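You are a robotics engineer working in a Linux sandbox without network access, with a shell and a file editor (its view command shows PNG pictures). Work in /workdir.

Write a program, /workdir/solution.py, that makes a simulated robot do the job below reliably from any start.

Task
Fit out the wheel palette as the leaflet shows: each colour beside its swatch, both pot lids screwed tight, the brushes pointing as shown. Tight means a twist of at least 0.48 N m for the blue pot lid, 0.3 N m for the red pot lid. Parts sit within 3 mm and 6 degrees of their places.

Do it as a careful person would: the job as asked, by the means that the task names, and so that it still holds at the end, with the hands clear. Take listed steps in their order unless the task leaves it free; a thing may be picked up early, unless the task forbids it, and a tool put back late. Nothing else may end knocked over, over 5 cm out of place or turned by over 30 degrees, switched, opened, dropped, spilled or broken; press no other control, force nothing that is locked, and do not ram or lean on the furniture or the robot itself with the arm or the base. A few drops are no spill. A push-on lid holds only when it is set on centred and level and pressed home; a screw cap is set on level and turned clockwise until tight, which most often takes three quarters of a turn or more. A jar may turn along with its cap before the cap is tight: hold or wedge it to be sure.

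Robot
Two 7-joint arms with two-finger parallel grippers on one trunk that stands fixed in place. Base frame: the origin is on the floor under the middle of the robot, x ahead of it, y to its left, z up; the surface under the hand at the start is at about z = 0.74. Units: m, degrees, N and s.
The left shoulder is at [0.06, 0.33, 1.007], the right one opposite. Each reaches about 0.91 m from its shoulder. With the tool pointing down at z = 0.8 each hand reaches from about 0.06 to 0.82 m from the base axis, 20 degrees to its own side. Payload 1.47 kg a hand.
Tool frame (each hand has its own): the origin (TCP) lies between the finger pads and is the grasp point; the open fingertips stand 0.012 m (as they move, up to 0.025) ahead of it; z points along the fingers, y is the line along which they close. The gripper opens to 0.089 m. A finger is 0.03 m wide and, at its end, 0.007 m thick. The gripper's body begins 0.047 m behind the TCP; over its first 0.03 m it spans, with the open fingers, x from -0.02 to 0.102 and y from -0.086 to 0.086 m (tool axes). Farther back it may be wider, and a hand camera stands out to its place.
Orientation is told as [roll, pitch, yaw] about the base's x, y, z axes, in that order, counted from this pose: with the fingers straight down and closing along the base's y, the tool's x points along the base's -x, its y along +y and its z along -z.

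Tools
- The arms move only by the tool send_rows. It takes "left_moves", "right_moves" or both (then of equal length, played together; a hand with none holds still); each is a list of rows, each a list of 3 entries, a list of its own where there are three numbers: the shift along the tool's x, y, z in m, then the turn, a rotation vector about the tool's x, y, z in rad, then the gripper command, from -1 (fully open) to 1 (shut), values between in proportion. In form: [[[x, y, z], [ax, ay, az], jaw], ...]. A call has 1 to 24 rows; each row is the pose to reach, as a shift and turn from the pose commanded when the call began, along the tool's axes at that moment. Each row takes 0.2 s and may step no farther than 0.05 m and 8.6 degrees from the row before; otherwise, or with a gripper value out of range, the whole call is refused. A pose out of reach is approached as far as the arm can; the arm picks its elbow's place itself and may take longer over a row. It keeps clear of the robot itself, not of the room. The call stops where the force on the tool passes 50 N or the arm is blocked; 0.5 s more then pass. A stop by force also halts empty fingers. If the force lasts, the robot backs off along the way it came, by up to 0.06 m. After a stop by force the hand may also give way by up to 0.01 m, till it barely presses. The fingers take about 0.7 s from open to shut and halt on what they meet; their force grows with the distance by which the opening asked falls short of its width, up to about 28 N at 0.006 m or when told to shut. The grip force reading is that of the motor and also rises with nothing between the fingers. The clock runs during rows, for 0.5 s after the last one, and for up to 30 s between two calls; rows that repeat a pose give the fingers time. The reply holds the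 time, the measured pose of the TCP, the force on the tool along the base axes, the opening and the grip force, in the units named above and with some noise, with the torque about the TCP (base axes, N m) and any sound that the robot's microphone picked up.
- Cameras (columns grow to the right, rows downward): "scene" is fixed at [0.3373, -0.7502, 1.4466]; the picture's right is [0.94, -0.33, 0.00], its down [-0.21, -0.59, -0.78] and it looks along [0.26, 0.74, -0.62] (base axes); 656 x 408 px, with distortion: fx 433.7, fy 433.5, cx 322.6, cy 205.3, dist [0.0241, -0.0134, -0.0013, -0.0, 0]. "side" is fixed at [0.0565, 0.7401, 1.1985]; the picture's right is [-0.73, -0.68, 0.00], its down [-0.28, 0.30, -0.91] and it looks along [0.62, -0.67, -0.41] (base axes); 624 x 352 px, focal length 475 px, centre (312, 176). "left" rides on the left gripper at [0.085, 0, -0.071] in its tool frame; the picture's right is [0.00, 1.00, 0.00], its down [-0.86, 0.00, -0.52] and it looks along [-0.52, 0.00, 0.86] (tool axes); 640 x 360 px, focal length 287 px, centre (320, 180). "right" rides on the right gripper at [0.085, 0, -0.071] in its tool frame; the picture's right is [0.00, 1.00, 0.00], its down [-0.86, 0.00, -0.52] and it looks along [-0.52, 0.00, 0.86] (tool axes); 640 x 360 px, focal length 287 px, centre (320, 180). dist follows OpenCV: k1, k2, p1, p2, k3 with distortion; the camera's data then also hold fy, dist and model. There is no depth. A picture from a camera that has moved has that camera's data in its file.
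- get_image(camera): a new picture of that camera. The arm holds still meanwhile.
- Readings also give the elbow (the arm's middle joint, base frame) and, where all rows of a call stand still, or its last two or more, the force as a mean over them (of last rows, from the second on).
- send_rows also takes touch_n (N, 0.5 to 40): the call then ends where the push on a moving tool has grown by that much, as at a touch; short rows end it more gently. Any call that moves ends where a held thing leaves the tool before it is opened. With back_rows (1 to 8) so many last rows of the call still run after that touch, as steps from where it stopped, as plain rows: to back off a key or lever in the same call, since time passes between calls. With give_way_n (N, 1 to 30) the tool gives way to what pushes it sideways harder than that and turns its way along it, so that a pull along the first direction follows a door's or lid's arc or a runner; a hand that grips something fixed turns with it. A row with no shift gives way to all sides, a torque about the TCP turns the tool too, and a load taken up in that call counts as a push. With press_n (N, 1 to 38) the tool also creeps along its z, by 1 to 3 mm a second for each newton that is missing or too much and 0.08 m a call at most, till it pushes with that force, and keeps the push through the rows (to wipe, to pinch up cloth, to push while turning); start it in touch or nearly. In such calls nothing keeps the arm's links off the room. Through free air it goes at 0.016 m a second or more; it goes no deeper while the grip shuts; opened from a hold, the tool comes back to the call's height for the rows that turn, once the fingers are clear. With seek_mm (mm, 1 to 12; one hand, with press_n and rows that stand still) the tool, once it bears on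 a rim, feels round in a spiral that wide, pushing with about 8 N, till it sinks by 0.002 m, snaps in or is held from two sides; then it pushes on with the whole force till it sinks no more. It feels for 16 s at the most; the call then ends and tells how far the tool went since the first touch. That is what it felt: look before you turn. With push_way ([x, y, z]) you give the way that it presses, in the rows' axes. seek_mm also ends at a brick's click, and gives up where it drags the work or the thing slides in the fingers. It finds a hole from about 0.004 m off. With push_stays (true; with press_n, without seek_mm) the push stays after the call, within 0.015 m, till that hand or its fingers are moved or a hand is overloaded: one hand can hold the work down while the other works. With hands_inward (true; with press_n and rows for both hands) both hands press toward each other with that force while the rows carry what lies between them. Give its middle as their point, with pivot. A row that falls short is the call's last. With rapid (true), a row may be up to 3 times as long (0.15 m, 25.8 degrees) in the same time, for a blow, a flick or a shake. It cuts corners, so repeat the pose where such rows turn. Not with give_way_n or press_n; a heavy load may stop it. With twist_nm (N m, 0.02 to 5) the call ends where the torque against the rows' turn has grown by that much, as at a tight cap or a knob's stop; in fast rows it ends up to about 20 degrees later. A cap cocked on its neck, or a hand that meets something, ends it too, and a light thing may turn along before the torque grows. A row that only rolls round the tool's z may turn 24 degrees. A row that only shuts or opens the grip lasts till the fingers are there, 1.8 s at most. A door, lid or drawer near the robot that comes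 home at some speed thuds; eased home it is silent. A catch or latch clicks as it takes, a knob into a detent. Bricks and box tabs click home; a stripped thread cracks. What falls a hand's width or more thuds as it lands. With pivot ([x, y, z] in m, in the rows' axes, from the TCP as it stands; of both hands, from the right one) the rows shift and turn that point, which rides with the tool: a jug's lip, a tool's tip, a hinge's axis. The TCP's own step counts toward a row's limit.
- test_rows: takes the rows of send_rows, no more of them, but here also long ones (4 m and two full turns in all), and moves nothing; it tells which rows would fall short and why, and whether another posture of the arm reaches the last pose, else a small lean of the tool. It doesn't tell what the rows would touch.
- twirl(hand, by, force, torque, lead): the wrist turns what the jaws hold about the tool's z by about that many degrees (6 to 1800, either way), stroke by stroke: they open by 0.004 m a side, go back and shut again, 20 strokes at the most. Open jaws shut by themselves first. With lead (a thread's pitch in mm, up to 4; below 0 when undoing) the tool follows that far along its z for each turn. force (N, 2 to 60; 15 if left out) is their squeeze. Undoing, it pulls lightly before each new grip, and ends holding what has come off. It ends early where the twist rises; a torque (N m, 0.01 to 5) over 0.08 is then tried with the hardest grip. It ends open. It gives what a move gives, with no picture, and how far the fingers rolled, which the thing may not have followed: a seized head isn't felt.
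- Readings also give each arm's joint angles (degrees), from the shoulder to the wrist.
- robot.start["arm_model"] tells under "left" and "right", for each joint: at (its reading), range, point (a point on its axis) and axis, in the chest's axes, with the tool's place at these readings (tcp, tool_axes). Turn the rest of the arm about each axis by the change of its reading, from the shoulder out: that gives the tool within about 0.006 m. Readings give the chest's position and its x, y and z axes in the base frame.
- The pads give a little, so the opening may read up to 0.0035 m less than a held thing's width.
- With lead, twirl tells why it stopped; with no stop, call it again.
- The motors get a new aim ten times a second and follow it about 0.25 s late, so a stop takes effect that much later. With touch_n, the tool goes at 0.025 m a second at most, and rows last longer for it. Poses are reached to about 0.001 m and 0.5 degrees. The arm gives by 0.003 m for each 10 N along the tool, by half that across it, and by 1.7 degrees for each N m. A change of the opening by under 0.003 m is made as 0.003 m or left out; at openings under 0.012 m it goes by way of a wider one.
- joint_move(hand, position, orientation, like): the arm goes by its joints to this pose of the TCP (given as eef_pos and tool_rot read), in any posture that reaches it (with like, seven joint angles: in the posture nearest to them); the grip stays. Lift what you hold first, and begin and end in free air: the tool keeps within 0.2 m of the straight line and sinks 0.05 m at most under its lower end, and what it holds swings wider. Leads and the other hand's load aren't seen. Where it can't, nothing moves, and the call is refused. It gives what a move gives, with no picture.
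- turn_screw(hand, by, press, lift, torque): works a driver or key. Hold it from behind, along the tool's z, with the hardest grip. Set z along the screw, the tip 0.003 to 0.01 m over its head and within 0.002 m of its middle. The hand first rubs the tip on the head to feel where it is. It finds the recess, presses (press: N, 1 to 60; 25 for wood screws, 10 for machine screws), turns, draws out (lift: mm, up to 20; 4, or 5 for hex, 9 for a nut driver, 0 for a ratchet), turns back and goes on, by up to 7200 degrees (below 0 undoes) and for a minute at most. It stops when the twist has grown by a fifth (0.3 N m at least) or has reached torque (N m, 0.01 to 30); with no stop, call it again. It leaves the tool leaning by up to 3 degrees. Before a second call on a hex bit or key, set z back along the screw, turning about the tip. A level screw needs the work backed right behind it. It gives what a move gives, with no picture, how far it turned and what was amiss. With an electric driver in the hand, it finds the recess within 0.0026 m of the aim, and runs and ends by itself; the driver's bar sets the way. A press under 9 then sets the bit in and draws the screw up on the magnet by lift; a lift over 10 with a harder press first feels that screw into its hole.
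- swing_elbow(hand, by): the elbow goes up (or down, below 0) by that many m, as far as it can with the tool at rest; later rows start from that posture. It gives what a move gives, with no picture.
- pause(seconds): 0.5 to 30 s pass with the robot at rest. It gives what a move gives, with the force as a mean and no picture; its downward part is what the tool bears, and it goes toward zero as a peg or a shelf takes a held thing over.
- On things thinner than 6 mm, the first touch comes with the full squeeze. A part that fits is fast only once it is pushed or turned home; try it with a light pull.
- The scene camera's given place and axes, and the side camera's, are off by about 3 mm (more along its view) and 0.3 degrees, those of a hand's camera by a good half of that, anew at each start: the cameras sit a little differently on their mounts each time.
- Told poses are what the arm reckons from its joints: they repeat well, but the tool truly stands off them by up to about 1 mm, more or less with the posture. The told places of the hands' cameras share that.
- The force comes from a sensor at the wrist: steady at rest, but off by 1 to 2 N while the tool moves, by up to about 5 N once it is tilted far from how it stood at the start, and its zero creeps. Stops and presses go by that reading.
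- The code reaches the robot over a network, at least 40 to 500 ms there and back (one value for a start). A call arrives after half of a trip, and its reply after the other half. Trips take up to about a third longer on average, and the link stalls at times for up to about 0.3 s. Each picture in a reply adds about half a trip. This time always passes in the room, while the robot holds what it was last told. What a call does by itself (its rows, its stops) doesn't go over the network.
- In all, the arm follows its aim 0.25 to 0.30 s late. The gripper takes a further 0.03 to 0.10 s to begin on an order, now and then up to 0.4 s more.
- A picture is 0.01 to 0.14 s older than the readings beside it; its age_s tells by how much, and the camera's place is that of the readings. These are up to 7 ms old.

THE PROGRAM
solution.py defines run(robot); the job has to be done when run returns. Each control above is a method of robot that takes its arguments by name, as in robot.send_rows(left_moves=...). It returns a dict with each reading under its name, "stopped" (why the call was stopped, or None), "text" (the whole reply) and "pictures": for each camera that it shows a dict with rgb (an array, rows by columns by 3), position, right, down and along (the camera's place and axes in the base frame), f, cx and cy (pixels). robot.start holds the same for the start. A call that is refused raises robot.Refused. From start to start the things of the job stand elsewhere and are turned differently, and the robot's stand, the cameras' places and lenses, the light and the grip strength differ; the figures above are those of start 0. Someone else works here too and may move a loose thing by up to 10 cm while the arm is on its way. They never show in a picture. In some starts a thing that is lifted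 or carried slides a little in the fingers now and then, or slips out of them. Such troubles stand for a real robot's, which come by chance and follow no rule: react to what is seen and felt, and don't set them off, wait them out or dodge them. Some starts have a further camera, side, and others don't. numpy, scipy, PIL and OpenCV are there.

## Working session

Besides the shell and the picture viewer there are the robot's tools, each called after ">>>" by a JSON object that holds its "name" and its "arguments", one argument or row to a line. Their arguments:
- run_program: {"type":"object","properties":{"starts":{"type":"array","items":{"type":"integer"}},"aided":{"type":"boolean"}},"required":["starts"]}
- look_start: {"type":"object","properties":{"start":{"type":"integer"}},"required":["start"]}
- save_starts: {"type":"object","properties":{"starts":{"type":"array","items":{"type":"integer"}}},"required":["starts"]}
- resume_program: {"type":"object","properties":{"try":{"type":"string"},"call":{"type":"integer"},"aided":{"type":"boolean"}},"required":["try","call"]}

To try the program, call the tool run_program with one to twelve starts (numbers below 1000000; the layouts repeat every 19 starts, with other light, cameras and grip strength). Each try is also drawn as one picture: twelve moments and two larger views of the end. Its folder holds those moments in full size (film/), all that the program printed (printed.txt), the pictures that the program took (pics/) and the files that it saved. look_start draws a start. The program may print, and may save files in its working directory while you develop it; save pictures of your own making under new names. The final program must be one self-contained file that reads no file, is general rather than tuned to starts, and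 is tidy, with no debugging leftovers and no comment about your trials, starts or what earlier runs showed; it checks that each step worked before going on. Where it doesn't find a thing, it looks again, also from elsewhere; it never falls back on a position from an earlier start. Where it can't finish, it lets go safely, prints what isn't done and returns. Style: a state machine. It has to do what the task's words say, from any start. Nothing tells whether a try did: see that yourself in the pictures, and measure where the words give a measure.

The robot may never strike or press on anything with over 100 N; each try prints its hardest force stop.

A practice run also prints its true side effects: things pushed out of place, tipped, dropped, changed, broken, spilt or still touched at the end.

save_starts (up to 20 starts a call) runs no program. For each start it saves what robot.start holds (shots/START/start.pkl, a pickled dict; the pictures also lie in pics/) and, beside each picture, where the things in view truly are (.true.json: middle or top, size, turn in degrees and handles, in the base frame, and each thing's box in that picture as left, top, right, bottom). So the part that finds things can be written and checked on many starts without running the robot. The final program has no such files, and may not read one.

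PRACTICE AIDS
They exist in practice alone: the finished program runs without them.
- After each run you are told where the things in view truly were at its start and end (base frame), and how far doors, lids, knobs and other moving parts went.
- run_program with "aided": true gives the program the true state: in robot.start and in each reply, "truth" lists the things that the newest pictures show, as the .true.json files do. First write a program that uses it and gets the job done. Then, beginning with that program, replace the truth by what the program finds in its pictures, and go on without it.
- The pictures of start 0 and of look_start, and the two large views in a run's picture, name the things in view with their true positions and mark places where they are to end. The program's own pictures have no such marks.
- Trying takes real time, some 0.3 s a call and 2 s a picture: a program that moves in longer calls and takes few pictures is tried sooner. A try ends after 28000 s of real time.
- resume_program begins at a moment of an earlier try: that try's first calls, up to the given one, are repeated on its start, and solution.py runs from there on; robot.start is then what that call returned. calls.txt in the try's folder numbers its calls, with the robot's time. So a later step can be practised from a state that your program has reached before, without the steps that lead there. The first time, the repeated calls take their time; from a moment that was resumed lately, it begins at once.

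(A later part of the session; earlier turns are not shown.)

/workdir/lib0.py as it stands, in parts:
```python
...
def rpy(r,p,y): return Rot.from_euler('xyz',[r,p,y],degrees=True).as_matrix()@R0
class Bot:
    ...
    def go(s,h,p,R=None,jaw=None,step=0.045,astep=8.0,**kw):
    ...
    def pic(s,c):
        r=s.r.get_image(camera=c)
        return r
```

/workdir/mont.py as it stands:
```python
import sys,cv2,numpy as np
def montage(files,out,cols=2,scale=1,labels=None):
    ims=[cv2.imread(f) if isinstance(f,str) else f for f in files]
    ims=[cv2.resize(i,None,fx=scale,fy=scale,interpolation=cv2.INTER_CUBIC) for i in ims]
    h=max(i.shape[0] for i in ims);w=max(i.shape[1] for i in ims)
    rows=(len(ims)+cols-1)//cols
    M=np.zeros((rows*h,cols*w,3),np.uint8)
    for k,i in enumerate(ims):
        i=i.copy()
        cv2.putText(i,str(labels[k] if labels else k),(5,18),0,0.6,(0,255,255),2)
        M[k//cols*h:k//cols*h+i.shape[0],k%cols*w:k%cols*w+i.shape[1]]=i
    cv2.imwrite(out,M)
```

>>> {"name": "run_program", "arguments": {
  "starts": [0],
  "aided": true
}}

```text
start 0: the program ran to its end; ended at 28 s after 21 calls; force stops 0; side effects: none; picture: runs/002_start0/film.png
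truly, at the start (base frame, m): wheel palette middle [0.623, 0.0, 0.765], turned -90.0 degrees; green colour cake middle [0.464, 0.387, 0.756], turned -77.0 degrees; pink colour cake middle [0.385, 0.199, 0.748], turned -1.0 degrees; black colour cake middle [0.465, 0.301, 0.756], turned -41.0 degrees; yellow colour cake middle [0.582, 0.39, 0.756], turned -34.0 degrees; blue colour cake middle [0.578, 0.284, 0.756], turned -94.0 degrees; brown colour cake middle [0.572, 0.199, 0.756], turned 35.0 degrees; red colour cake middle [0.759, 0.277, 0.756], turned 159.0 degrees; grey colour cake middle [0.633, 0.289, 0.756], turned 90.0 degrees; teal colour cake middle [0.65, 0.336, 0.756], turned -114.0 degrees; orange colour cake middle [0.687, 0.401, 0.754], turned 148.0 degrees; beige colour cake middle [0.686, 0.249, 0.756], turned 62.0 degrees; purple colour cake middle [0.739, 0.404, 0.753], turned 170.0 degrees; mixing cup middle [0.693, -0.394, 0.759], turned 113.0 degrees; masking tape roll middle [0.457, -0.121, 0.757], turned -173.0 degrees; blue water pot middle [0.728, -0.213, 0.77], turned -90.0 degrees
truly, at the end (base frame, m): wheel palette middle [0.623, 0.0, 0.765], turned -90.0 degrees; green colour cake middle [0.464, 0.387, 0.756], turned -77.0 degrees; pink colour cake middle [0.385, 0.199, 0.748], turned -1.0 degrees; black colour cake middle [0.465, 0.301, 0.756], turned -41.0 degrees; yellow colour cake middle [0.582, 0.39, 0.756], turned -34.0 degrees; blue colour cake middle [0.578, 0.284, 0.756], turned -94.0 degrees; brown colour cake middle [0.572, 0.199, 0.756], turned 35.0 degrees; red colour cake middle [0.759, 0.277, 0.756], turned 159.0 degrees; grey colour cake middle [0.633, 0.289, 0.756], turned 90.0 degrees; teal colour cake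 middle [0.65, 0.336, 0.756], turned -114.0 degrees; orange colour cake middle [0.687, 0.401, 0.754], turned 148.0 degrees; beige colour cake middle [0.686, 0.249, 0.756], turned 62.0 degrees; purple colour cake middle [0.739, 0.404, 0.753], turned 170.0 degrees; mixing cup middle [0.693, -0.394, 0.759], turned 113.0 degrees; masking tape roll middle [0.457, -0.121, 0.757], turned -173.0 degrees; blue water pot middle [0.728, -0.213, 0.77], turned -90.0 degrees
rce', 'left_joint angles', 'left_elbow', 'right_eef_pos', 'right_tool_rot', 'right_ft_force', 'right_moment', 'right_width', 'right_finger_force', 'right_joint angles', 'right_elbow', "right joints allow a turn about the tool's z of", 'chest position', 'chest axes', 'truth', 'pictures']) time_s: 3.7
left_eef_pos: [0.3502, 0.4504, 1.0501]
left_tool_rot: [0.0, 0.0, 0.0]
left_ft_force: [-0.4, 0.0, 0.2]
left_moment: [0.0, -0.07, 0.0]
left_width: 0.0888
left_finger_force: 0.1
left_joint angles: [42.9, -51.4, -42.7, 130.5, -32.0, 91.8, -168.2]
left_elbow: [-0.066, 0.496, 1.2199]
right_eef_pos: [0.6199, -0.0199, 0.9994]
right_tool_rot: [0.1, -29.8, 0.2]
right_ft_force: [-0.1, -0.3, 0.1]
right_moment: [0.06, 0.0, 0.03]
right_width: 0.0888
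right_finger_force: 0.1
right_joint angles: [53.4, 16.3, -23.1, 102.5, -15.0, 37.8, -137.8]
right_elbow: [0.1529, -0.239, 1.275]
right joints allow a turn about the tool's z of: [360.0, -40.0]
chest position: [-0.0001, -0.0, 1.007]
chest axes: [[1.0, 0.0001, 0.0], [-0.0001, 1.0, 0.0], [0.0, 0.0, 1.0]] []
dict_keys(['stopped', 'text', 'taken', 'truth', 'pictures']) taken
go right [ 0.74 -0.1   0.95] -> [0.7394, -0.0998, 0.9508] [-0.2, -30.2, -0.1] None [-0.1, -0.2, 0.2] 0.0888 [36.6, 32.8, -19.9, 87.9, -1.2, 32.7, -156.6] 6.4
go right [0.74 0.06 0.95] -> [0.7413, 0.0583, 0.9504] [-0.1, -30.1, 0.0] None [0.1, -0.1, 0.2] 0.0888 [43.6, 51.9, -19.7, 55.3, -1.6, 49.1, -144.6] 9.0
go right [0.72 0.06 0.88] -> [0.7189, 0.0616, 0.8799] [0.2, -29.7, -0.1] None [-0.1, -0.2, 0.2] 0.0888 [46.5, 50.7, -19.7, 69.0, -3.6, 37.6, -140.5] 11.4
go right [ 0.72 -0.1   0.88] -> [0.7195, -0.0982, 0.8803] [0.0, -30.3, 0.1] None [-0.2, -0.3, -0.1] 0.0888 [37.1, 34.8, -18.9, 97.0, -3.2, 21.7, -153.4] 14.1
go right [ 0.6  -0.    0.88] -> [0.6017, -0.0029, 0.8799] [-0.2, 0.0, 0.0] None [0.0, -0.2, 0.2] 0.0888 [38.4, 36.9, -9.9, 80.1, 6.4, 63.7, -152.4] 16.7
go right [ 0.6  -0.11  0.83] -> [0.5989, -0.1083, 0.8295] [0.4, 0.3, 0.1] None [-0.6, 0.1, 0.1] 0.0888 [32.6, 30.9, -12.2, 98.8, 8.6, 51.3, -163.4] 18.4
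go right [0.6  0.07 0.83] -> [0.6012, 0.0683, 0.8302] [-0.2, 0.0, -0.2] None [0.0, 0.0, 0.0] 0.0888 [42.1, 49.2, -9.3, 67.5, 7.6, 63.9, -147.1] 21.0
go right [ 0.68 -0.25  0.85] -> [0.679, -0.2474, 0.8492] [-0.1, -0.1, -0.1] None [0.0, 0.0, 0.0] 0.0888 [12.8, 36.7, -6.8, 85.4, 4.6, 58.1, -175.0] 24.5
go right [ 0.5  -0.29  0.83] -> [0.5007, -0.2914, 0.8305] [-0.1, -0.1, -0.1] None [-0.2, -0.1, 0.0] 0.0888 [11.9, 7.0, -6.9, 133.4, 1.1, 39.5, -175.7] 27.3
```

```bash
cd /workdir; ls runs/002_start0 runs/002_start0/*/; head -c 3000 runs/002_start0/printed.txt | cut -c1-900; cat runs/002_start0/calls.txt
```

```text
runs/002_start0:
calls.txt
film
film.png
pics
printed.txt
solution.py

runs/002_start0/film/:
00_0s.png
01_0s.png
02_6s.png
03_6s.png
04_11s.png
05_11s.png
06_17s.png
07_17s.png
08_24s.png
09_24s.png
10_28s.png
11_28s.png

runs/002_start0/pics/:
000_left.json
000_left.png
000_right.json
000_right.png
000_scene.json
000_scene.png
000_side.json
000_side.png
003_right.json
003_right.png
006_right.json
006_right.png
008_right.json
008_right.png
011_right.json
011_right.png
013_right.json
013_right.png
016_right.json
016_right.png
018_right.json
018_right.png
020_right.json
020_right.png
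023_right.json
023_right.png
025_right.json
025_right.png
['Refused', 'start']
[{'name': 'wheel palette', 'centre': [0.623, 0.0, 0.765], 'size': [0.33, 0.218, 0.034], 'yaw': -90.0, 'tilt': 0, 'foot_top_z': [0.748, 0.782]}, {'name': 'green colour cake', 'centre': [0.464, 0.387, 0.756], 'size': [0.03, 0.03, 0.016], 'yaw': -77.0, 'tilt': 0, 'foot_top_z': [0.748, 0.764]}, {'name': 'pink colour cake', 'centre': [0.385, 0.199, 0.748], 'size': [0.03, 0.03, 0.016], 'yaw': -1.0, 'tilt': 0, 'foot_top_z': [0.74, 0.756]}, {'name': 'black colour cake', 'centre': [0.465, 0.301, 0.756], 'size': [0.03, 0.03, 0.016], 'yaw': -41.0, 'tilt': 0, 'foot_top_z': [0.748, 0.764]}, {'name': 'yellow colour cake', 'centre': [0.582, 0.39, 0.756], 'size': [0.03, 0.03, 0.016], 'yaw': -34.0, 'tilt': 0, 'foot_top_z': [0.748, 0.764]}, {'name': 'blue colour cake', 'centre': [0.578, 0.284, 0.756], 'size': [0.03, 0.03, 0.016], 'yaw': -94.0, 'tilt': 0, 'foot_top_z': [0.748, 0.764]}, {'name': 'brown colo
go left [0.35 0.45 1.05] -> [0.3503, 0.45, 1.0491] [-0.2, -0.1, -0.1] None [-0.1, -0.6, 0.3] 0.0888 [43.0, -51.6, -42.8, 130.6, -32.0, 91.7, -168.2] 1.9
go right [ 0.62 -0.02  1.  ] -> [0.6199, -0.0199, 0.9994] [0.1, -29.8, 0.2] None [-0.1, -0.3, 0.1] 0.0888 [53.4, 16.3, -23.1, 102.5, -15.0, 37.8, -137.8] 3.7
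dict_keys(['stopped', 'text', 'time_s', 'left_eef_pos', 'left_tool_rot', 'left_ft_force', 'left_moment', 'left_width', 'left_finger_force', 'left_joint angles', 'left_elbow', 'right_eef_pos', 'right_tool_rot', 'right_ft_force', 'right_moment', 'right_width', 'right_finger_force', 'right_joint angles', 'right_elbo
1 1.9 s send_rows
2 3.7 s send_rows
3 4.0 s get_image
4 6.4 s send_rows
5 6.6 s get_image
6 9.0 s send_rows
7 9.2 s get_image
8 11.4 s send_rows
9 11.7 s get_image
10 14.1 s send_rows
11 14.3 s get_image
12 16.7 s send_rows
13 16.9 s get_image
14 18.4 s send_rows
15 18.6 s get_image
16 21.0 s send_rows
17 21.2 s get_image
18 24.5 s send_rows
19 24.7 s get_image
20 27.3 s send_rows
21 27.6 s get_image
```

```bash
cd /workdir; python3 -c "
from mont import *
import glob
fs=sorted(glob.glob('runs/002_start0/pics/0*_right.png'))[1:]
ims=[cv2.rotate(cv2.imread(f),cv2.ROTATE_180) for f in fs]
montage(ims[1:5],'v/a.png',2,1.5)
montage(ims[5:],'v/b.png',2,1.5)
montage(ims[:1],'v/c.png',1,2.5)
"
```

```text
(no output)
```

View /workdir/v/c.png

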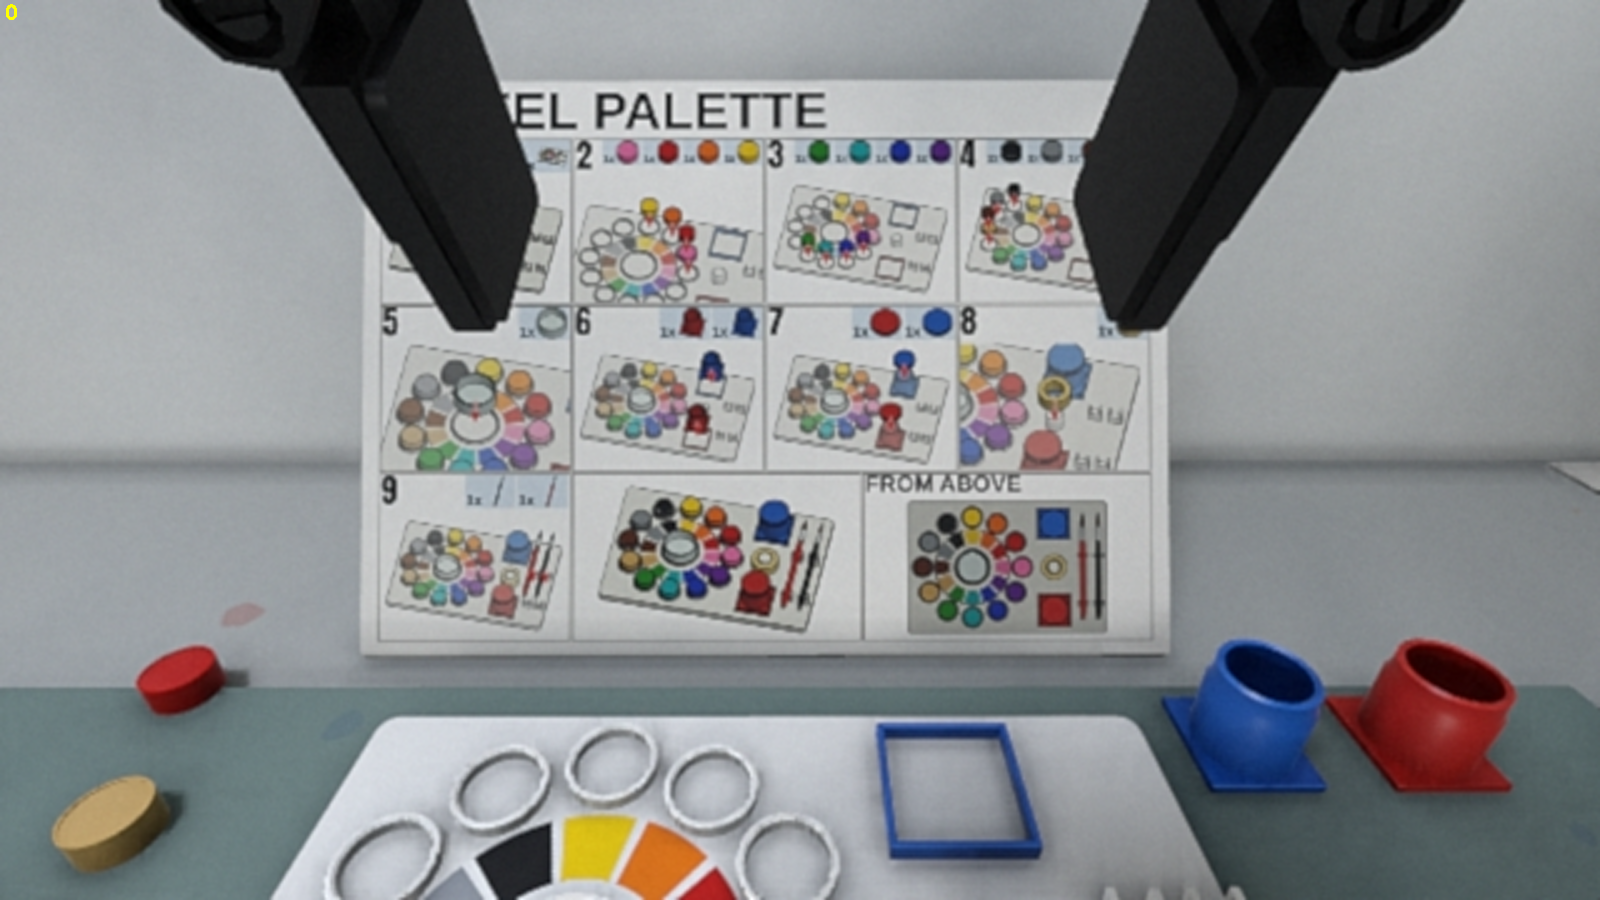

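View /workdir/v/a.png

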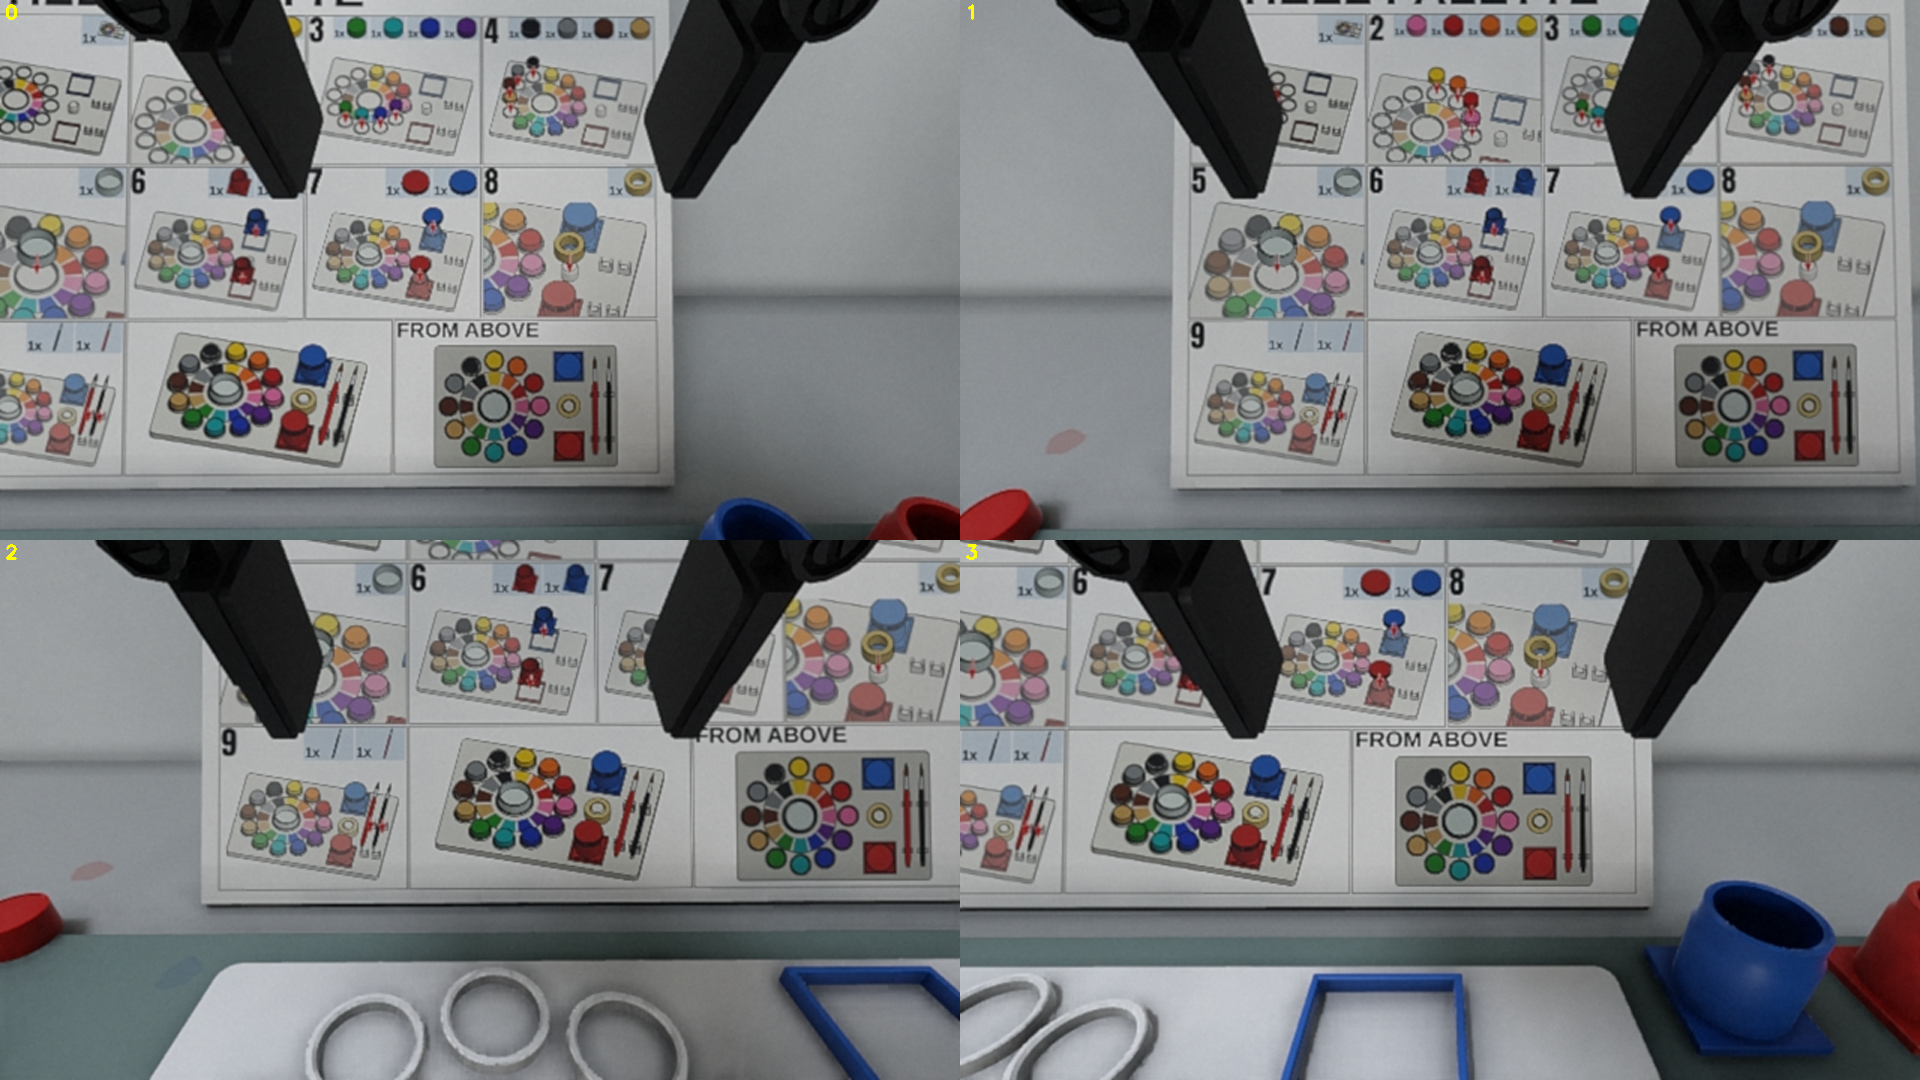

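View /workdir/v/b.png

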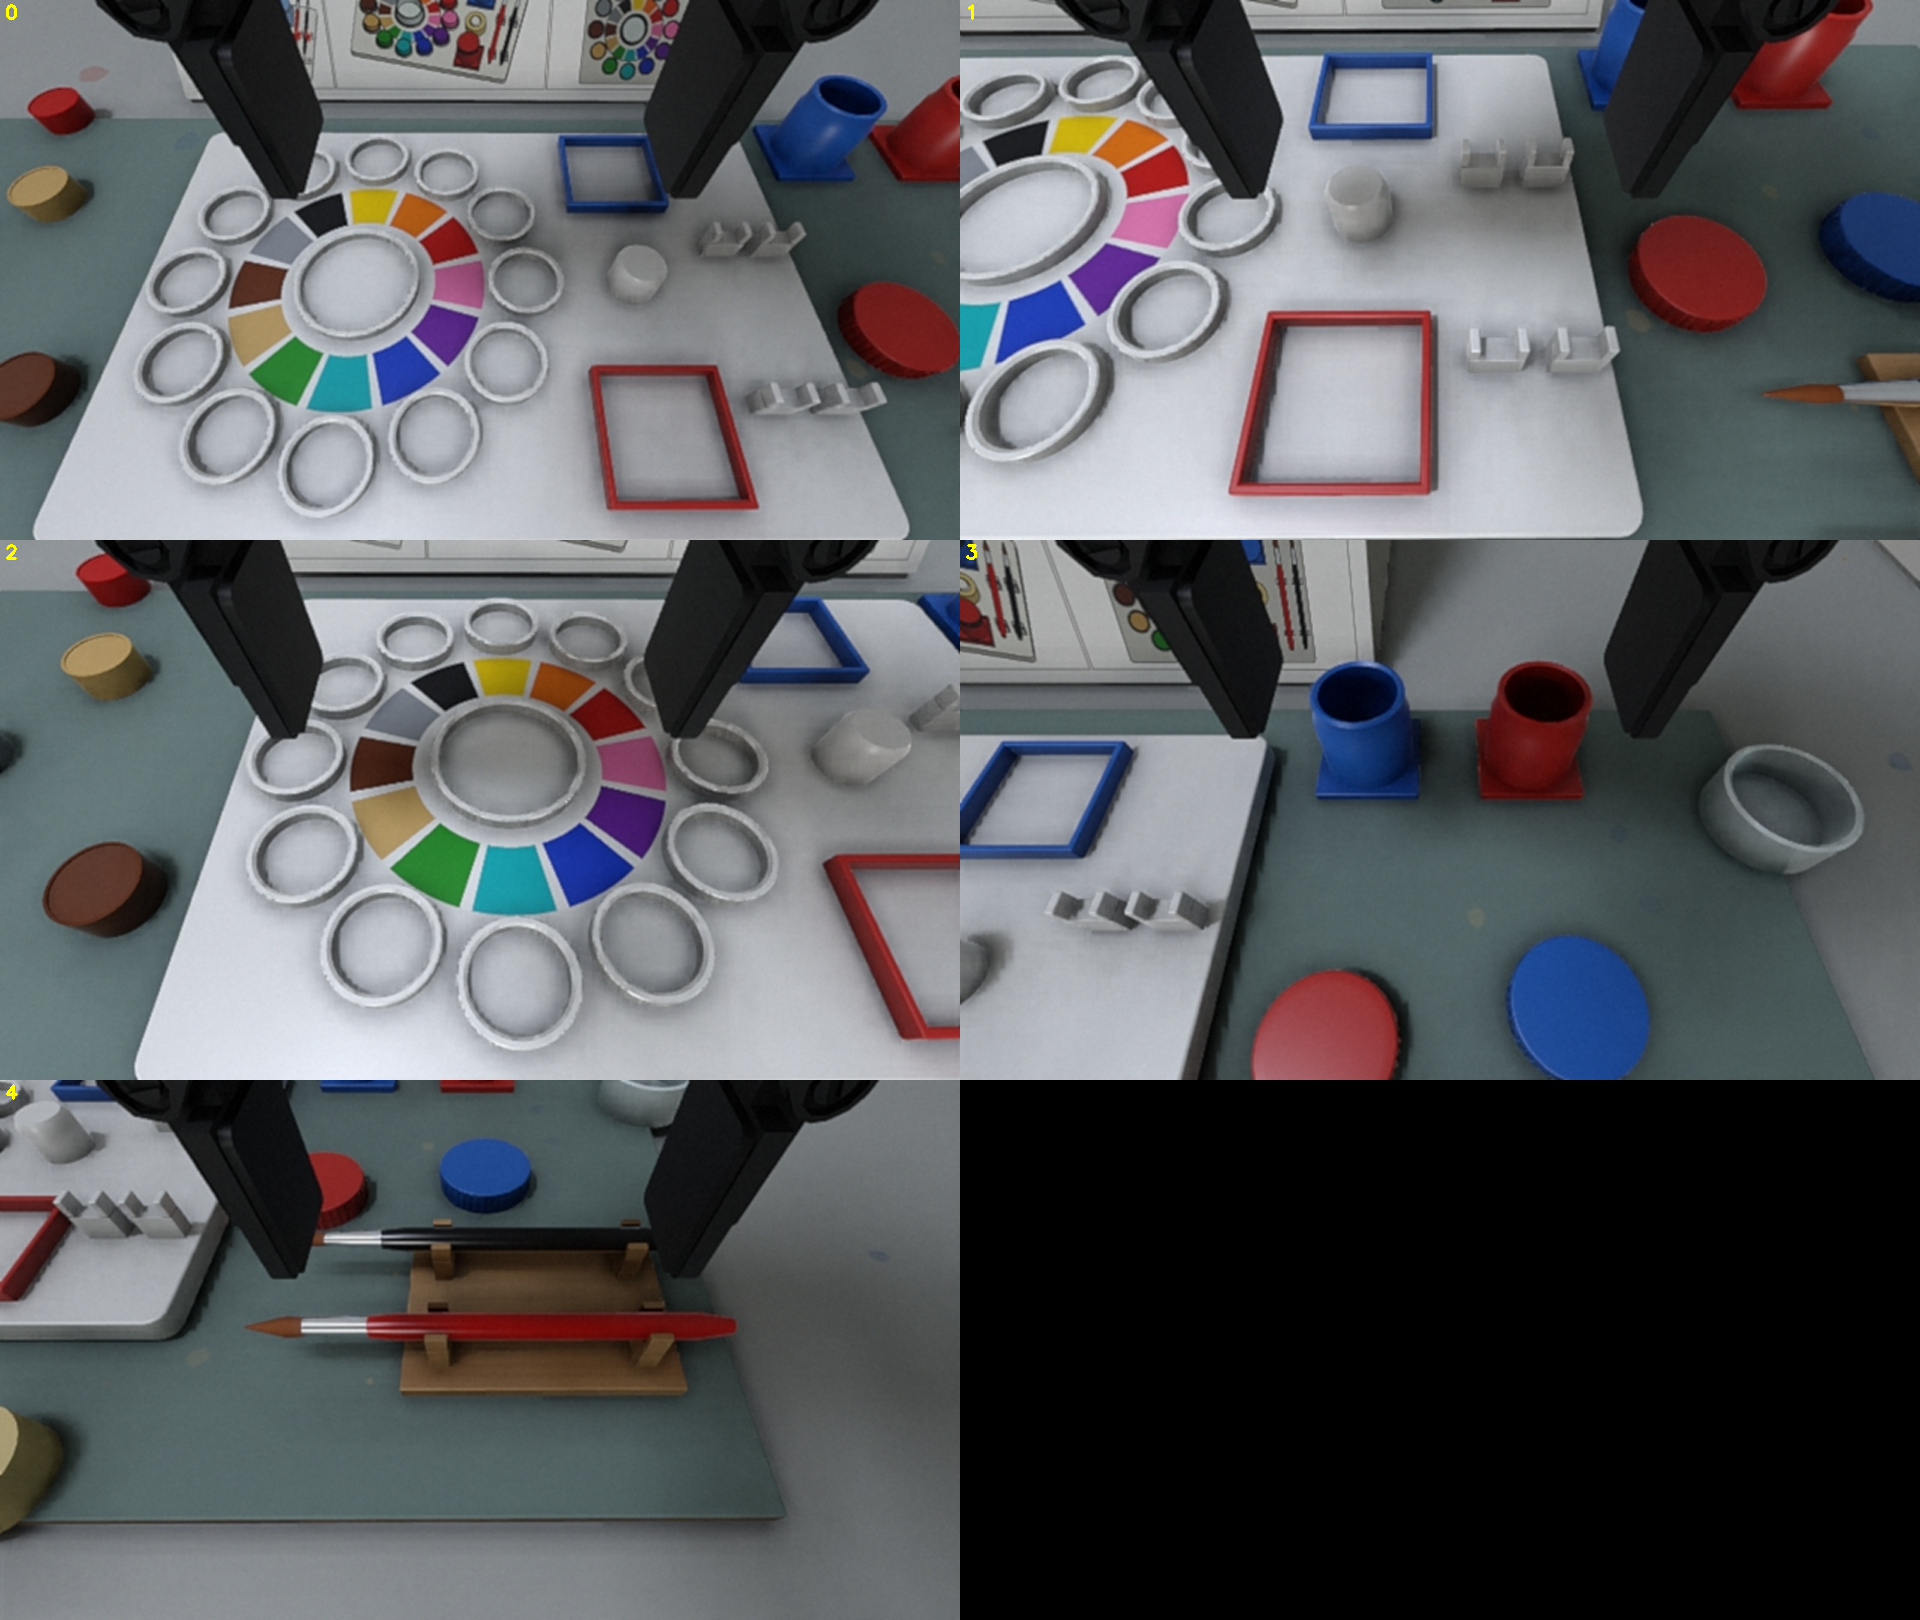

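```bash
cd /workdir
cat > geo.py <<'E'
import json,cv2,numpy as np
def load(png):
    d=json.load(open(png[:-4]+'.json'))
    d['rgb']=cv2.imread(png)[:,:,::-1].copy()
    return d
class Cam:
    def __init__(s,d):
        s.p=np.array(d['position'],float)
        R=np.array([d['right'],d['down'],d['along']],float).T
        u,_,vt=np.linalg.svd(R); s.R=u@vt
        s.f=d['f'];s.cx=d['cx'];s.cy=d['cy'];s.rgb=d['rgb']
    def proj(s,P):
        q=(np.asarray(P)-s.p)@s.R
        return np.stack([s.f*q[...,0]/q[...,2]+s.cx-.5,s.f*q[...,1]/q[...,2]+s.cy-.5],-1)
    def ray(s,uv):
        uv=np.asarray(uv,float)
        return np.stack([(uv[...,0]+.5-s.cx)/s.f,(uv[...,1]+.5-s.cy)/s.f,np.ones(uv.shape[:-1])],-1)@s.R.T
    def hit(s,uv,z):
        r=s.ray(uv); return s.p+r*((z-s.p[2])/r[...,2])[...,None]
def ortho(c,x0,x1,y0,y1,z,res):
    # image: up=+x, right=-y
    xs=np.arange(x1,x0,-res);ys=np.arange(y1,y0,-res)
    X,Y=np.meshgrid(xs,ys,indexing='ij')
    uv=c.proj(np.stack([X,Y,np.full_like(X,z)],-1)).astype(np.float32)
    return cv2.remap(c.rgb,uv[...,0],uv[...,1],cv2.INTER_CUBIC)
E
python3 -c "
from geo import *
from mont import *
ims=[]
for n in ['016','018','020']:
    c=Cam(load(f'runs/002_start0/pics/{n}_right.png'))
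    o=ortho(c,0.503,0.743,-0.18,0.18,0.760,0.00025)[:,:,::-1].copy()
    for k in range(0,o.shape[1],40): o[:8 if k%200 else 20,k]=(0,0,255)
    for k in range(0,o.shape[0],40): o[k,:8 if k%200 else 20]=(0,0,255)
    ims.append(o)
cv2.imwrite('v/a.png',ims[0])
cv2.imwrite('v/b.png',np.hstack([ims[2][:,:720],ims[1][:,720:]]))
"
```

```text
(no output)
```

View /workdir/v/b.png

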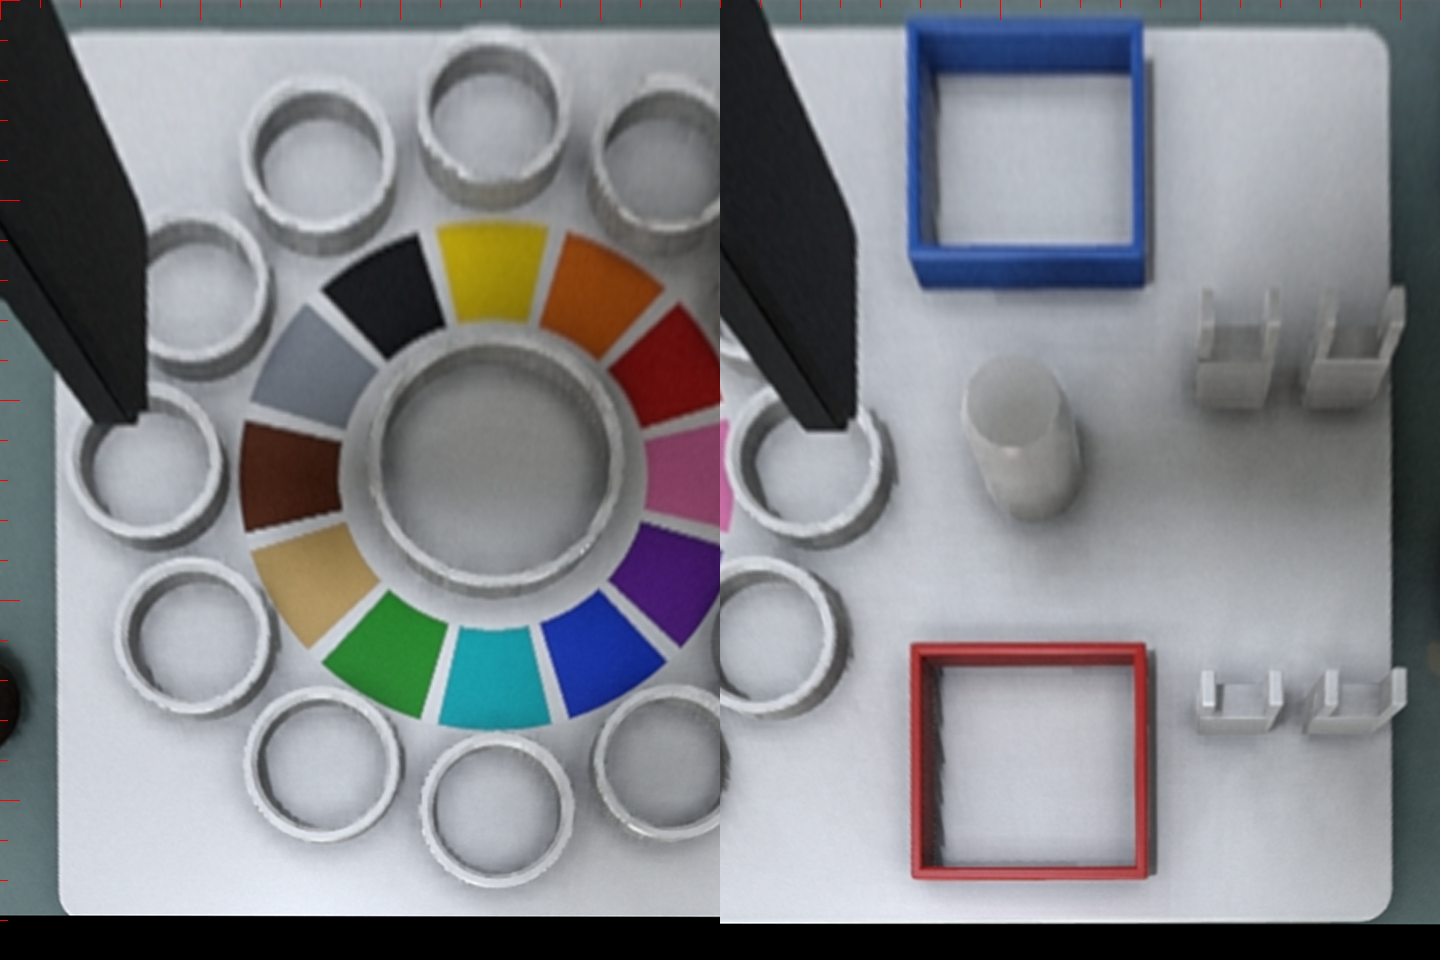

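```bash
cd /workdir; cat lib0.py > solution.py; cat >> solution.py <<'E'
def run(robot):
    b=Bot(robot)
    b.go('left',[0.35,0.45,1.05],rpy(0,0,0))
    # palette views
    for p,y in [([0.63,0.06,0.84],0),([0.62,0.07,0.82],-60),([0.60,0.05,0.83],-120),([0.58,0.06,0.83],-180),
                ([0.58,-0.10,0.83],-180),([0.58,-0.13,0.81],-150),([0.62,-0.14,0.82],-90),([0.62,-0.09,0.81],-90),([0.64,-0.13,0.81],-30),([0.6,-0.13,0.81],0),([0.62,0.0,0.92],0)]:
        b.go('right',p,rpy(0,0,y)); b.pic('right')
    # side look at parts
    b.go('right',[0.66,-0.25,0.85],rpy(0,0,0))
    b.go('right',[0.66,-0.25,0.80],rpy(0,-30,0)); b.pic('right')
    b.go('right',[0.60,-0.25,0.82],rpy(0,0,-10)); b.pic('right')
    b.go('right',[0.53,-0.29,0.84],rpy(0,0,-90)); b.pic('right')
    b.go('right',[0.46,-0.12,0.82],rpy(0,0,-90)); b.pic('right')
    b.go('right',[0.46,-0.12,0.82],rpy(0,0,0)); b.pic('right')
    # touches with shut fingers
    for xy in [(0.40,-0.05),(0.48,0.0),(0.54,-0.02),(0.538,0.055),(0.623,-0.077)]:
        b.go('right',[*xy,0.82],rpy(0,0,0),jaw=1)
        b.go('right',[*xy,0.74],rpy(0,0,0),touch_n=3,step=0.01)
        print(b.last['text'].replace('\n','; ')[:200])
        r=robot.pause(seconds=0.5); b.last=r; print(r['right_eef_pos'],r['right_ft_force'])
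        b.go('right',[*xy,0.82],rpy(0,0,0),jaw=1)
    b.pic('right')
    # fingers seen from the other hand
    b.go('right',[0.45,0.0,0.90],rpy(0,0,-10),jaw=0.25)
    b.pic('right')
    b.go('left',[0.45,0.11,0.93],rpy(-50,0,0)@Rot.from_rotvec([0,0,np.radians(-0)]).as_matrix()); b.pic('left')
    b.go('left',[0.45,0.13,0.93],rpy(0,0,90))
    b.go('left',[0.45,0.2,0.95],rpy(0,0,180))
    b.go('left',[0.45,0.2,0.95],rpy(0,0,270))
    b.go('left',[0.45,0.09,0.88],rpy(0,-50,270)); b.pic('left')
E
cat > kin.py <<'E'
import numpy as np,pickle
from scipy.spatial.transform import Rotation as Rot
st=pickle.load(open('/workdir/shots/0/start.pkl','rb'))
def fk(h,q,m=None):
    m=st['arm_model'][h]
    R=np.eye(3);t=np.zeros(3);P=[];A=[]
    for p,a,q0,qq in zip(m['point'],m['axis'],m['at'],q):
        a=np.array(a);a=a/np.linalg.norm(a);p=np.array(p)
        P.append(R@p+t);A.append(R@a)
        Rj=Rot.from_rotvec(a*np.radians(qq-q0)).as_matrix()
        t=R@(p-Rj@p)+t;R=R@Rj
    c=np.array(st['chest position'])
    return R@m['tcp']+t+c,R@np.array(m['tool_axes']).T,np.array(P)+c,np.array(A)
if __name__=='__main__':
    np.set_printoptions(precision=4,suppress=True)
    for h in('left','right'):
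        p,R,P,A=fk(h,[0]*7);print(p,R,P,A,sep='\n')
    print(fk('right',[42.1, 49.2, -9.3, 67.5, 7.6, 63.9, -147.1])[:2])
E
python3 kin.py
```

```text
[-0.041   0.33    1.8893]
[[-1. -0. -0.]
 [ 0. -1. -0.]
 [-0. -0.  1.]]
[[ 0.0599  0.33    1.007 ]
 [ 0.0599  0.33    1.007 ]
 [ 0.0599  0.33    1.3   ]
 [ 0.1124  0.33    1.3   ]
 [ 0.0349  0.33    1.6425]
 [ 0.0349  0.33    1.6425]
 [-0.0411  0.33    1.7395]]
[[ 0.      0.     -1.    ]
 [ 0.0001  1.      0.    ]
 [-0.     -0.0001 -1.    ]
 [ 0.      1.     -0.    ]
 [ 0.0001 -0.     -1.    ]
 [-0.0001  1.      0.    ]
 [ 0.      0.     -1.    ]]
[-0.0412 -0.33    1.8893]
[[-1.     -0.0001 -0.0001]
 [ 0.0001 -1.     -0.0001]
 [-0.0001 -0.0001  1.    ]]
[[ 0.0599 -0.33    1.007 ]
 [ 0.0599 -0.33    1.007 ]
 [ 0.0599 -0.33    1.3   ]
 [ 0.1124 -0.33    1.3   ]
 [ 0.0349 -0.3299  1.6425]
 [ 0.0349 -0.3299  1.6425]
 [-0.0411 -0.33    1.7395]]
[[ 0.      0.      1.    ]
 [-0.      1.      0.    ]
 [ 0.0001  0.      1.    ]
 [-0.0001  1.      0.    ]
 [ 0.      0.      1.    ]
 [-0.0001  1.     -0.    ]
 [-0.0001 -0.0001  1.    ]]
(array([0.6018, 0.0678, 0.8306]), array([[-1.    ,  0.0045,  0.0018],
       [ 0.0045,  1.    , -0.0032],
       [-0.0018, -0.0032, -1.    ]]))
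```

>>> {"name": "run_program", "arguments": {
  "starts": [0]
}}

```text
start 0: the program ran to its end; ended at 96 s after 64 calls; force stops 0; side effects: none; picture: runs/003_start0/film.png
truly, at the start (base frame, m): wheel palette middle [0.623, 0.0, 0.765], turned -90.0 degrees; green colour cake middle [0.464, 0.387, 0.756], turned -77.0 degrees; pink colour cake middle [0.385, 0.199, 0.748], turned -1.0 degrees; black colour cake middle [0.465, 0.301, 0.756], turned -41.0 degrees; yellow colour cake middle [0.582, 0.39, 0.756], turned -34.0 degrees; blue colour cake middle [0.578, 0.284, 0.756], turned -94.0 degrees; brown colour cake middle [0.572, 0.199, 0.756], turned 35.0 degrees; red colour cake middle [0.759, 0.277, 0.756], turned 159.0 degrees; grey colour cake middle [0.633, 0.289, 0.756], turned 90.0 degrees; teal colour cake middle [0.65, 0.336, 0.756], turned -114.0 degrees; orange colour cake middle [0.687, 0.401, 0.754], turned 148.0 degrees; beige colour cake middle [0.686, 0.249, 0.756], turned 62.0 degrees; purple colour cake middle [0.739, 0.404, 0.753], turned 170.0 degrees; mixing cup middle [0.693, -0.394, 0.759], turned 113.0 degrees; masking tape roll middle [0.457, -0.121, 0.757], turned -173.0 degrees; blue water pot middle [0.728, -0.213, 0.77], turned -90.0 degrees
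truly, at the end (base frame, m): wheel palette middle [0.623, 0.0, 0.765], turned -90.0 degrees; green colour cake middle [0.464, 0.387, 0.756], turned -77.0 degrees; pink colour cake middle [0.385, 0.199, 0.748], turned -1.0 degrees; black colour cake middle [0.465, 0.301, 0.756], turned -41.0 degrees; yellow colour cake middle [0.582, 0.39, 0.756], turned -34.0 degrees; blue colour cake middle [0.578, 0.284, 0.756], turned -94.0 degrees; brown colour cake middle [0.572, 0.199, 0.756], turned 35.0 degrees; red colour cake middle [0.759, 0.277, 0.756], turned 159.0 degrees; grey colour cake middle [0.633, 0.289, 0.756], turned 90.0 degrees; teal colour cake middle [0.65, 0.336, 0.756], turned -114.0 degrees; orange colour cake middle [0.687, 0.402, 0.754], turned 148.0 degrees; beige colour cake middle [0.686, 0.249, 0.756], turned 62.0 degrees; purple colour cake middle [0.739, 0.404, 0.753], turned 170.0 degrees; mixing cup middle [0.693, -0.394, 0.759], turned 113.0 degrees; masking tape roll middle [0.457, -0.121, 0.757], turned -173.0 degrees; blue water pot middle [0.728, -0.213, 0.77], turned -90.0 degrees
, 54.2, -134.4] 66.8
go right [0.538 0.055 0.74 ] -> [0.5389, 0.0543, 0.7923] [0.1, 0.1, -0.3] stopped in row 5 (right hand): the force on the tool changed by as much as was asked; the commanded pose now lies on the row's line, as far along as the tool got [0.1, 0.1, 0.4] 0.0 [27.2, 40.3, 14.4, 90.5, -11.8, 50.7, -133.9] 69.1
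time_s: 69.1; left_eef_pos: [0.3503, 0.45, 1.0501]; left_tool_rot: [0.0, 0.0, 0.0]; left_ft_force: [-0.1, 0.1, -0.3]; left_moment: [-0.01, -0.02, 0.01]; left_width: 0.0888; left_finger_force: 0.0; lef
[0.5389, 0.0546, 0.7923] [-0.1, 0.1, 0.2]
go right [0.538 0.055 0.82 ] -> [0.5371, 0.0551, 0.819] [0.1, 0.1, 0.2] None [0.0, -0.1, -0.3] 0.0 [26.8, 37.8, 15.3, 90.1, -11.4, 53.7, -134.5] 71.2
go right [ 0.623 -0.077  0.82 ] -> [0.6227, -0.0754, 0.8206] [0.0, -0.1, 0.2] None [0.0, -0.2, 0.0] 0.0 [13.3, 38.3, 14.0, 88.8, -10.7, 54.2, -149.4] 73.5
go right [ 0.623 -0.077  0.74 ] -> [0.6232, -0.0764, 0.8063] [0.0, 0.0, 0.2] stopped in row 3 (right hand): the force on the tool changed by as much as was asked; the commanded pose now lies on the row's line, as far along as the tool got [-0.4, -0.4, 0.8] 0.0 [13.3, 39.6, 13.9, 89.1, -11.2, 52.7, -149.3] 75.3
time_s: 75.3; left_eef_pos: [0.3503, 0.45, 1.0501]; left_tool_rot: [0.0, 0.0, 0.0]; left_ft_force: [0.0, 0.1, -0.4]; left_moment: [-0.01, 0.0, 0.0]; left_width: 0.0888; left_finger_force: 0.1; left_jo
[0.6233, -0.0762, 0.8063] [-0.2, 0.0, 0.3]
go right [ 0.623 -0.077  0.82 ] -> [0.6234, -0.0778, 0.8201] [0.0, 0.0, -0.3] None [0.0, 0.1, 0.0] 0.0 [13.0, 38.3, 14.2, 88.9, -10.8, 54.2, -149.1] 78.3
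go right [0.45 0.   0.9 ] -> [0.4484, -0.0005, 0.8985] [0.0, 0.0, -10.0] None [0.0, -0.2, -0.4] 0.0328 [20.7, 12.4, 20.8, 114.2, -5.4, 54.3, -125.8] 80.3
go left [0.45 0.11 0.93] -> [0.4493, 0.1102, 0.9294] [-49.8, 0.1, 0.0] None [-0.1, 0.2, -0.2] 0.0888 [98.8, -56.0, -84.7, 143.5, -13.7, 31.0, -157.9] 83.3
go left [0.45 0.13 0.93] -> [0.4446, 0.1262, 0.9339] [-3.0, 2.3, 85.9] None [-19.8, 6.6, 9.1] 0.0888 [69.9, -9.2, -41.1, 131.1, -6.5, 52.4, -61.3] 87.0
go left [0.45 0.2  0.95] -> [0.4517, 0.203, 0.9499] [-2.4, -2.8, -175.8] None [0.1, 0.4, 0.1] 0.0888 [59.6, -9.3, -39.3, 127.0, -7.7, 64.0, 28.6] 90.1
go left [0.45 0.2  0.95] -> [0.4493, 0.2, 0.9489] [-0.1, -0.2, -90.0] None [0.2, 0.1, 0.3] 0.0888 [47.6, -11.4, -27.8, 130.8, -5.9, 59.4, 113.2] 93.0
go left [0.45 0.09 0.88] -> [0.4507, 0.0901, 0.8801] [0.4, -49.7, -90.3] None [-0.4, 0.0, -0.1] 0.0888 [59.5, 4.5, -46.1, 138.2, 73.2, 54.3, 49.1] 95.4
```

```bash
cd /workdir; grep -n "0.74 *\] ->" -A2 runs/003_start0/printed.txt | grep -v time_s | cut -c1-110; python3 -c "
from mont import *
import glob
fs=sorted(glob.glob('runs/003_start0/pics/0*_right.png')+glob.glob('runs/003_start0/pics/0*_left.png'))[2:]
print([f[-13:] for f in fs])
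ims=[cv2.rotate(cv2.imread(f),cv2.ROTATE_180) for f in fs]
montage(ims[:12],'v/a.png',3,1,labels=[f[-13:-4] for f in fs[:12]])
montage(ims[12:],'v/b.png',3,1,labels=[f[-13:-4] for f in fs[12:]])
"
```

```text
20:go right [ 0.4  -0.05  0.74] -> [0.4005, -0.0495, 0.7645] [-0.2, 0.2, -0.1] stopped in row 8 (right hand): 
22-[0.4005, -0.0495, 0.7645] [0.0, 0.0, 0.2]
--
25:go right [0.48 0.   0.74] -> [0.48, 0.0005, 0.7723] [0.0, -0.1, -0.1] stopped in row 6 (right hand): the fo
27-[0.48, 0.0005, 0.7723] [-0.2, -0.3, 0.1]
--
30:go right [ 0.54 -0.02  0.74] -> [0.5408, -0.0189, 0.7864] [-0.2, 0.2, 0.2] stopped in row 5 (right hand): t
32-[0.5408, -0.0189, 0.7864] [-0.1, -0.1, 0.1]
--
35:go right [0.538 0.055 0.74 ] -> [0.5389, 0.0543, 0.7923] [0.1, 0.1, -0.3] stopped in row 5 (right hand): th
37-[0.5389, 0.0546, 0.7923] [-0.1, 0.1, 0.2]
--
40:go right [ 0.623 -0.077  0.74 ] -> [0.6232, -0.0764, 0.8063] [0.0, 0.0, 0.2] stopped in row 3 (right hand):
42-[0.6233, -0.0762, 0.8063] [-0.2, 0.0, 0.3]
['003_right.png', '006_right.png', '009_right.png', '011_right.png', '013_right.png', '016_right.png', '018_right.png', '020_right.png', '023_right.png', '025_right.png', '027_right.png', '031_right.png', '033_right.png', '036_right.png', '039_right.png', '041_right.png', '068_right.png', '070_right.png', '/073_left.png', '/080_left.png']
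```

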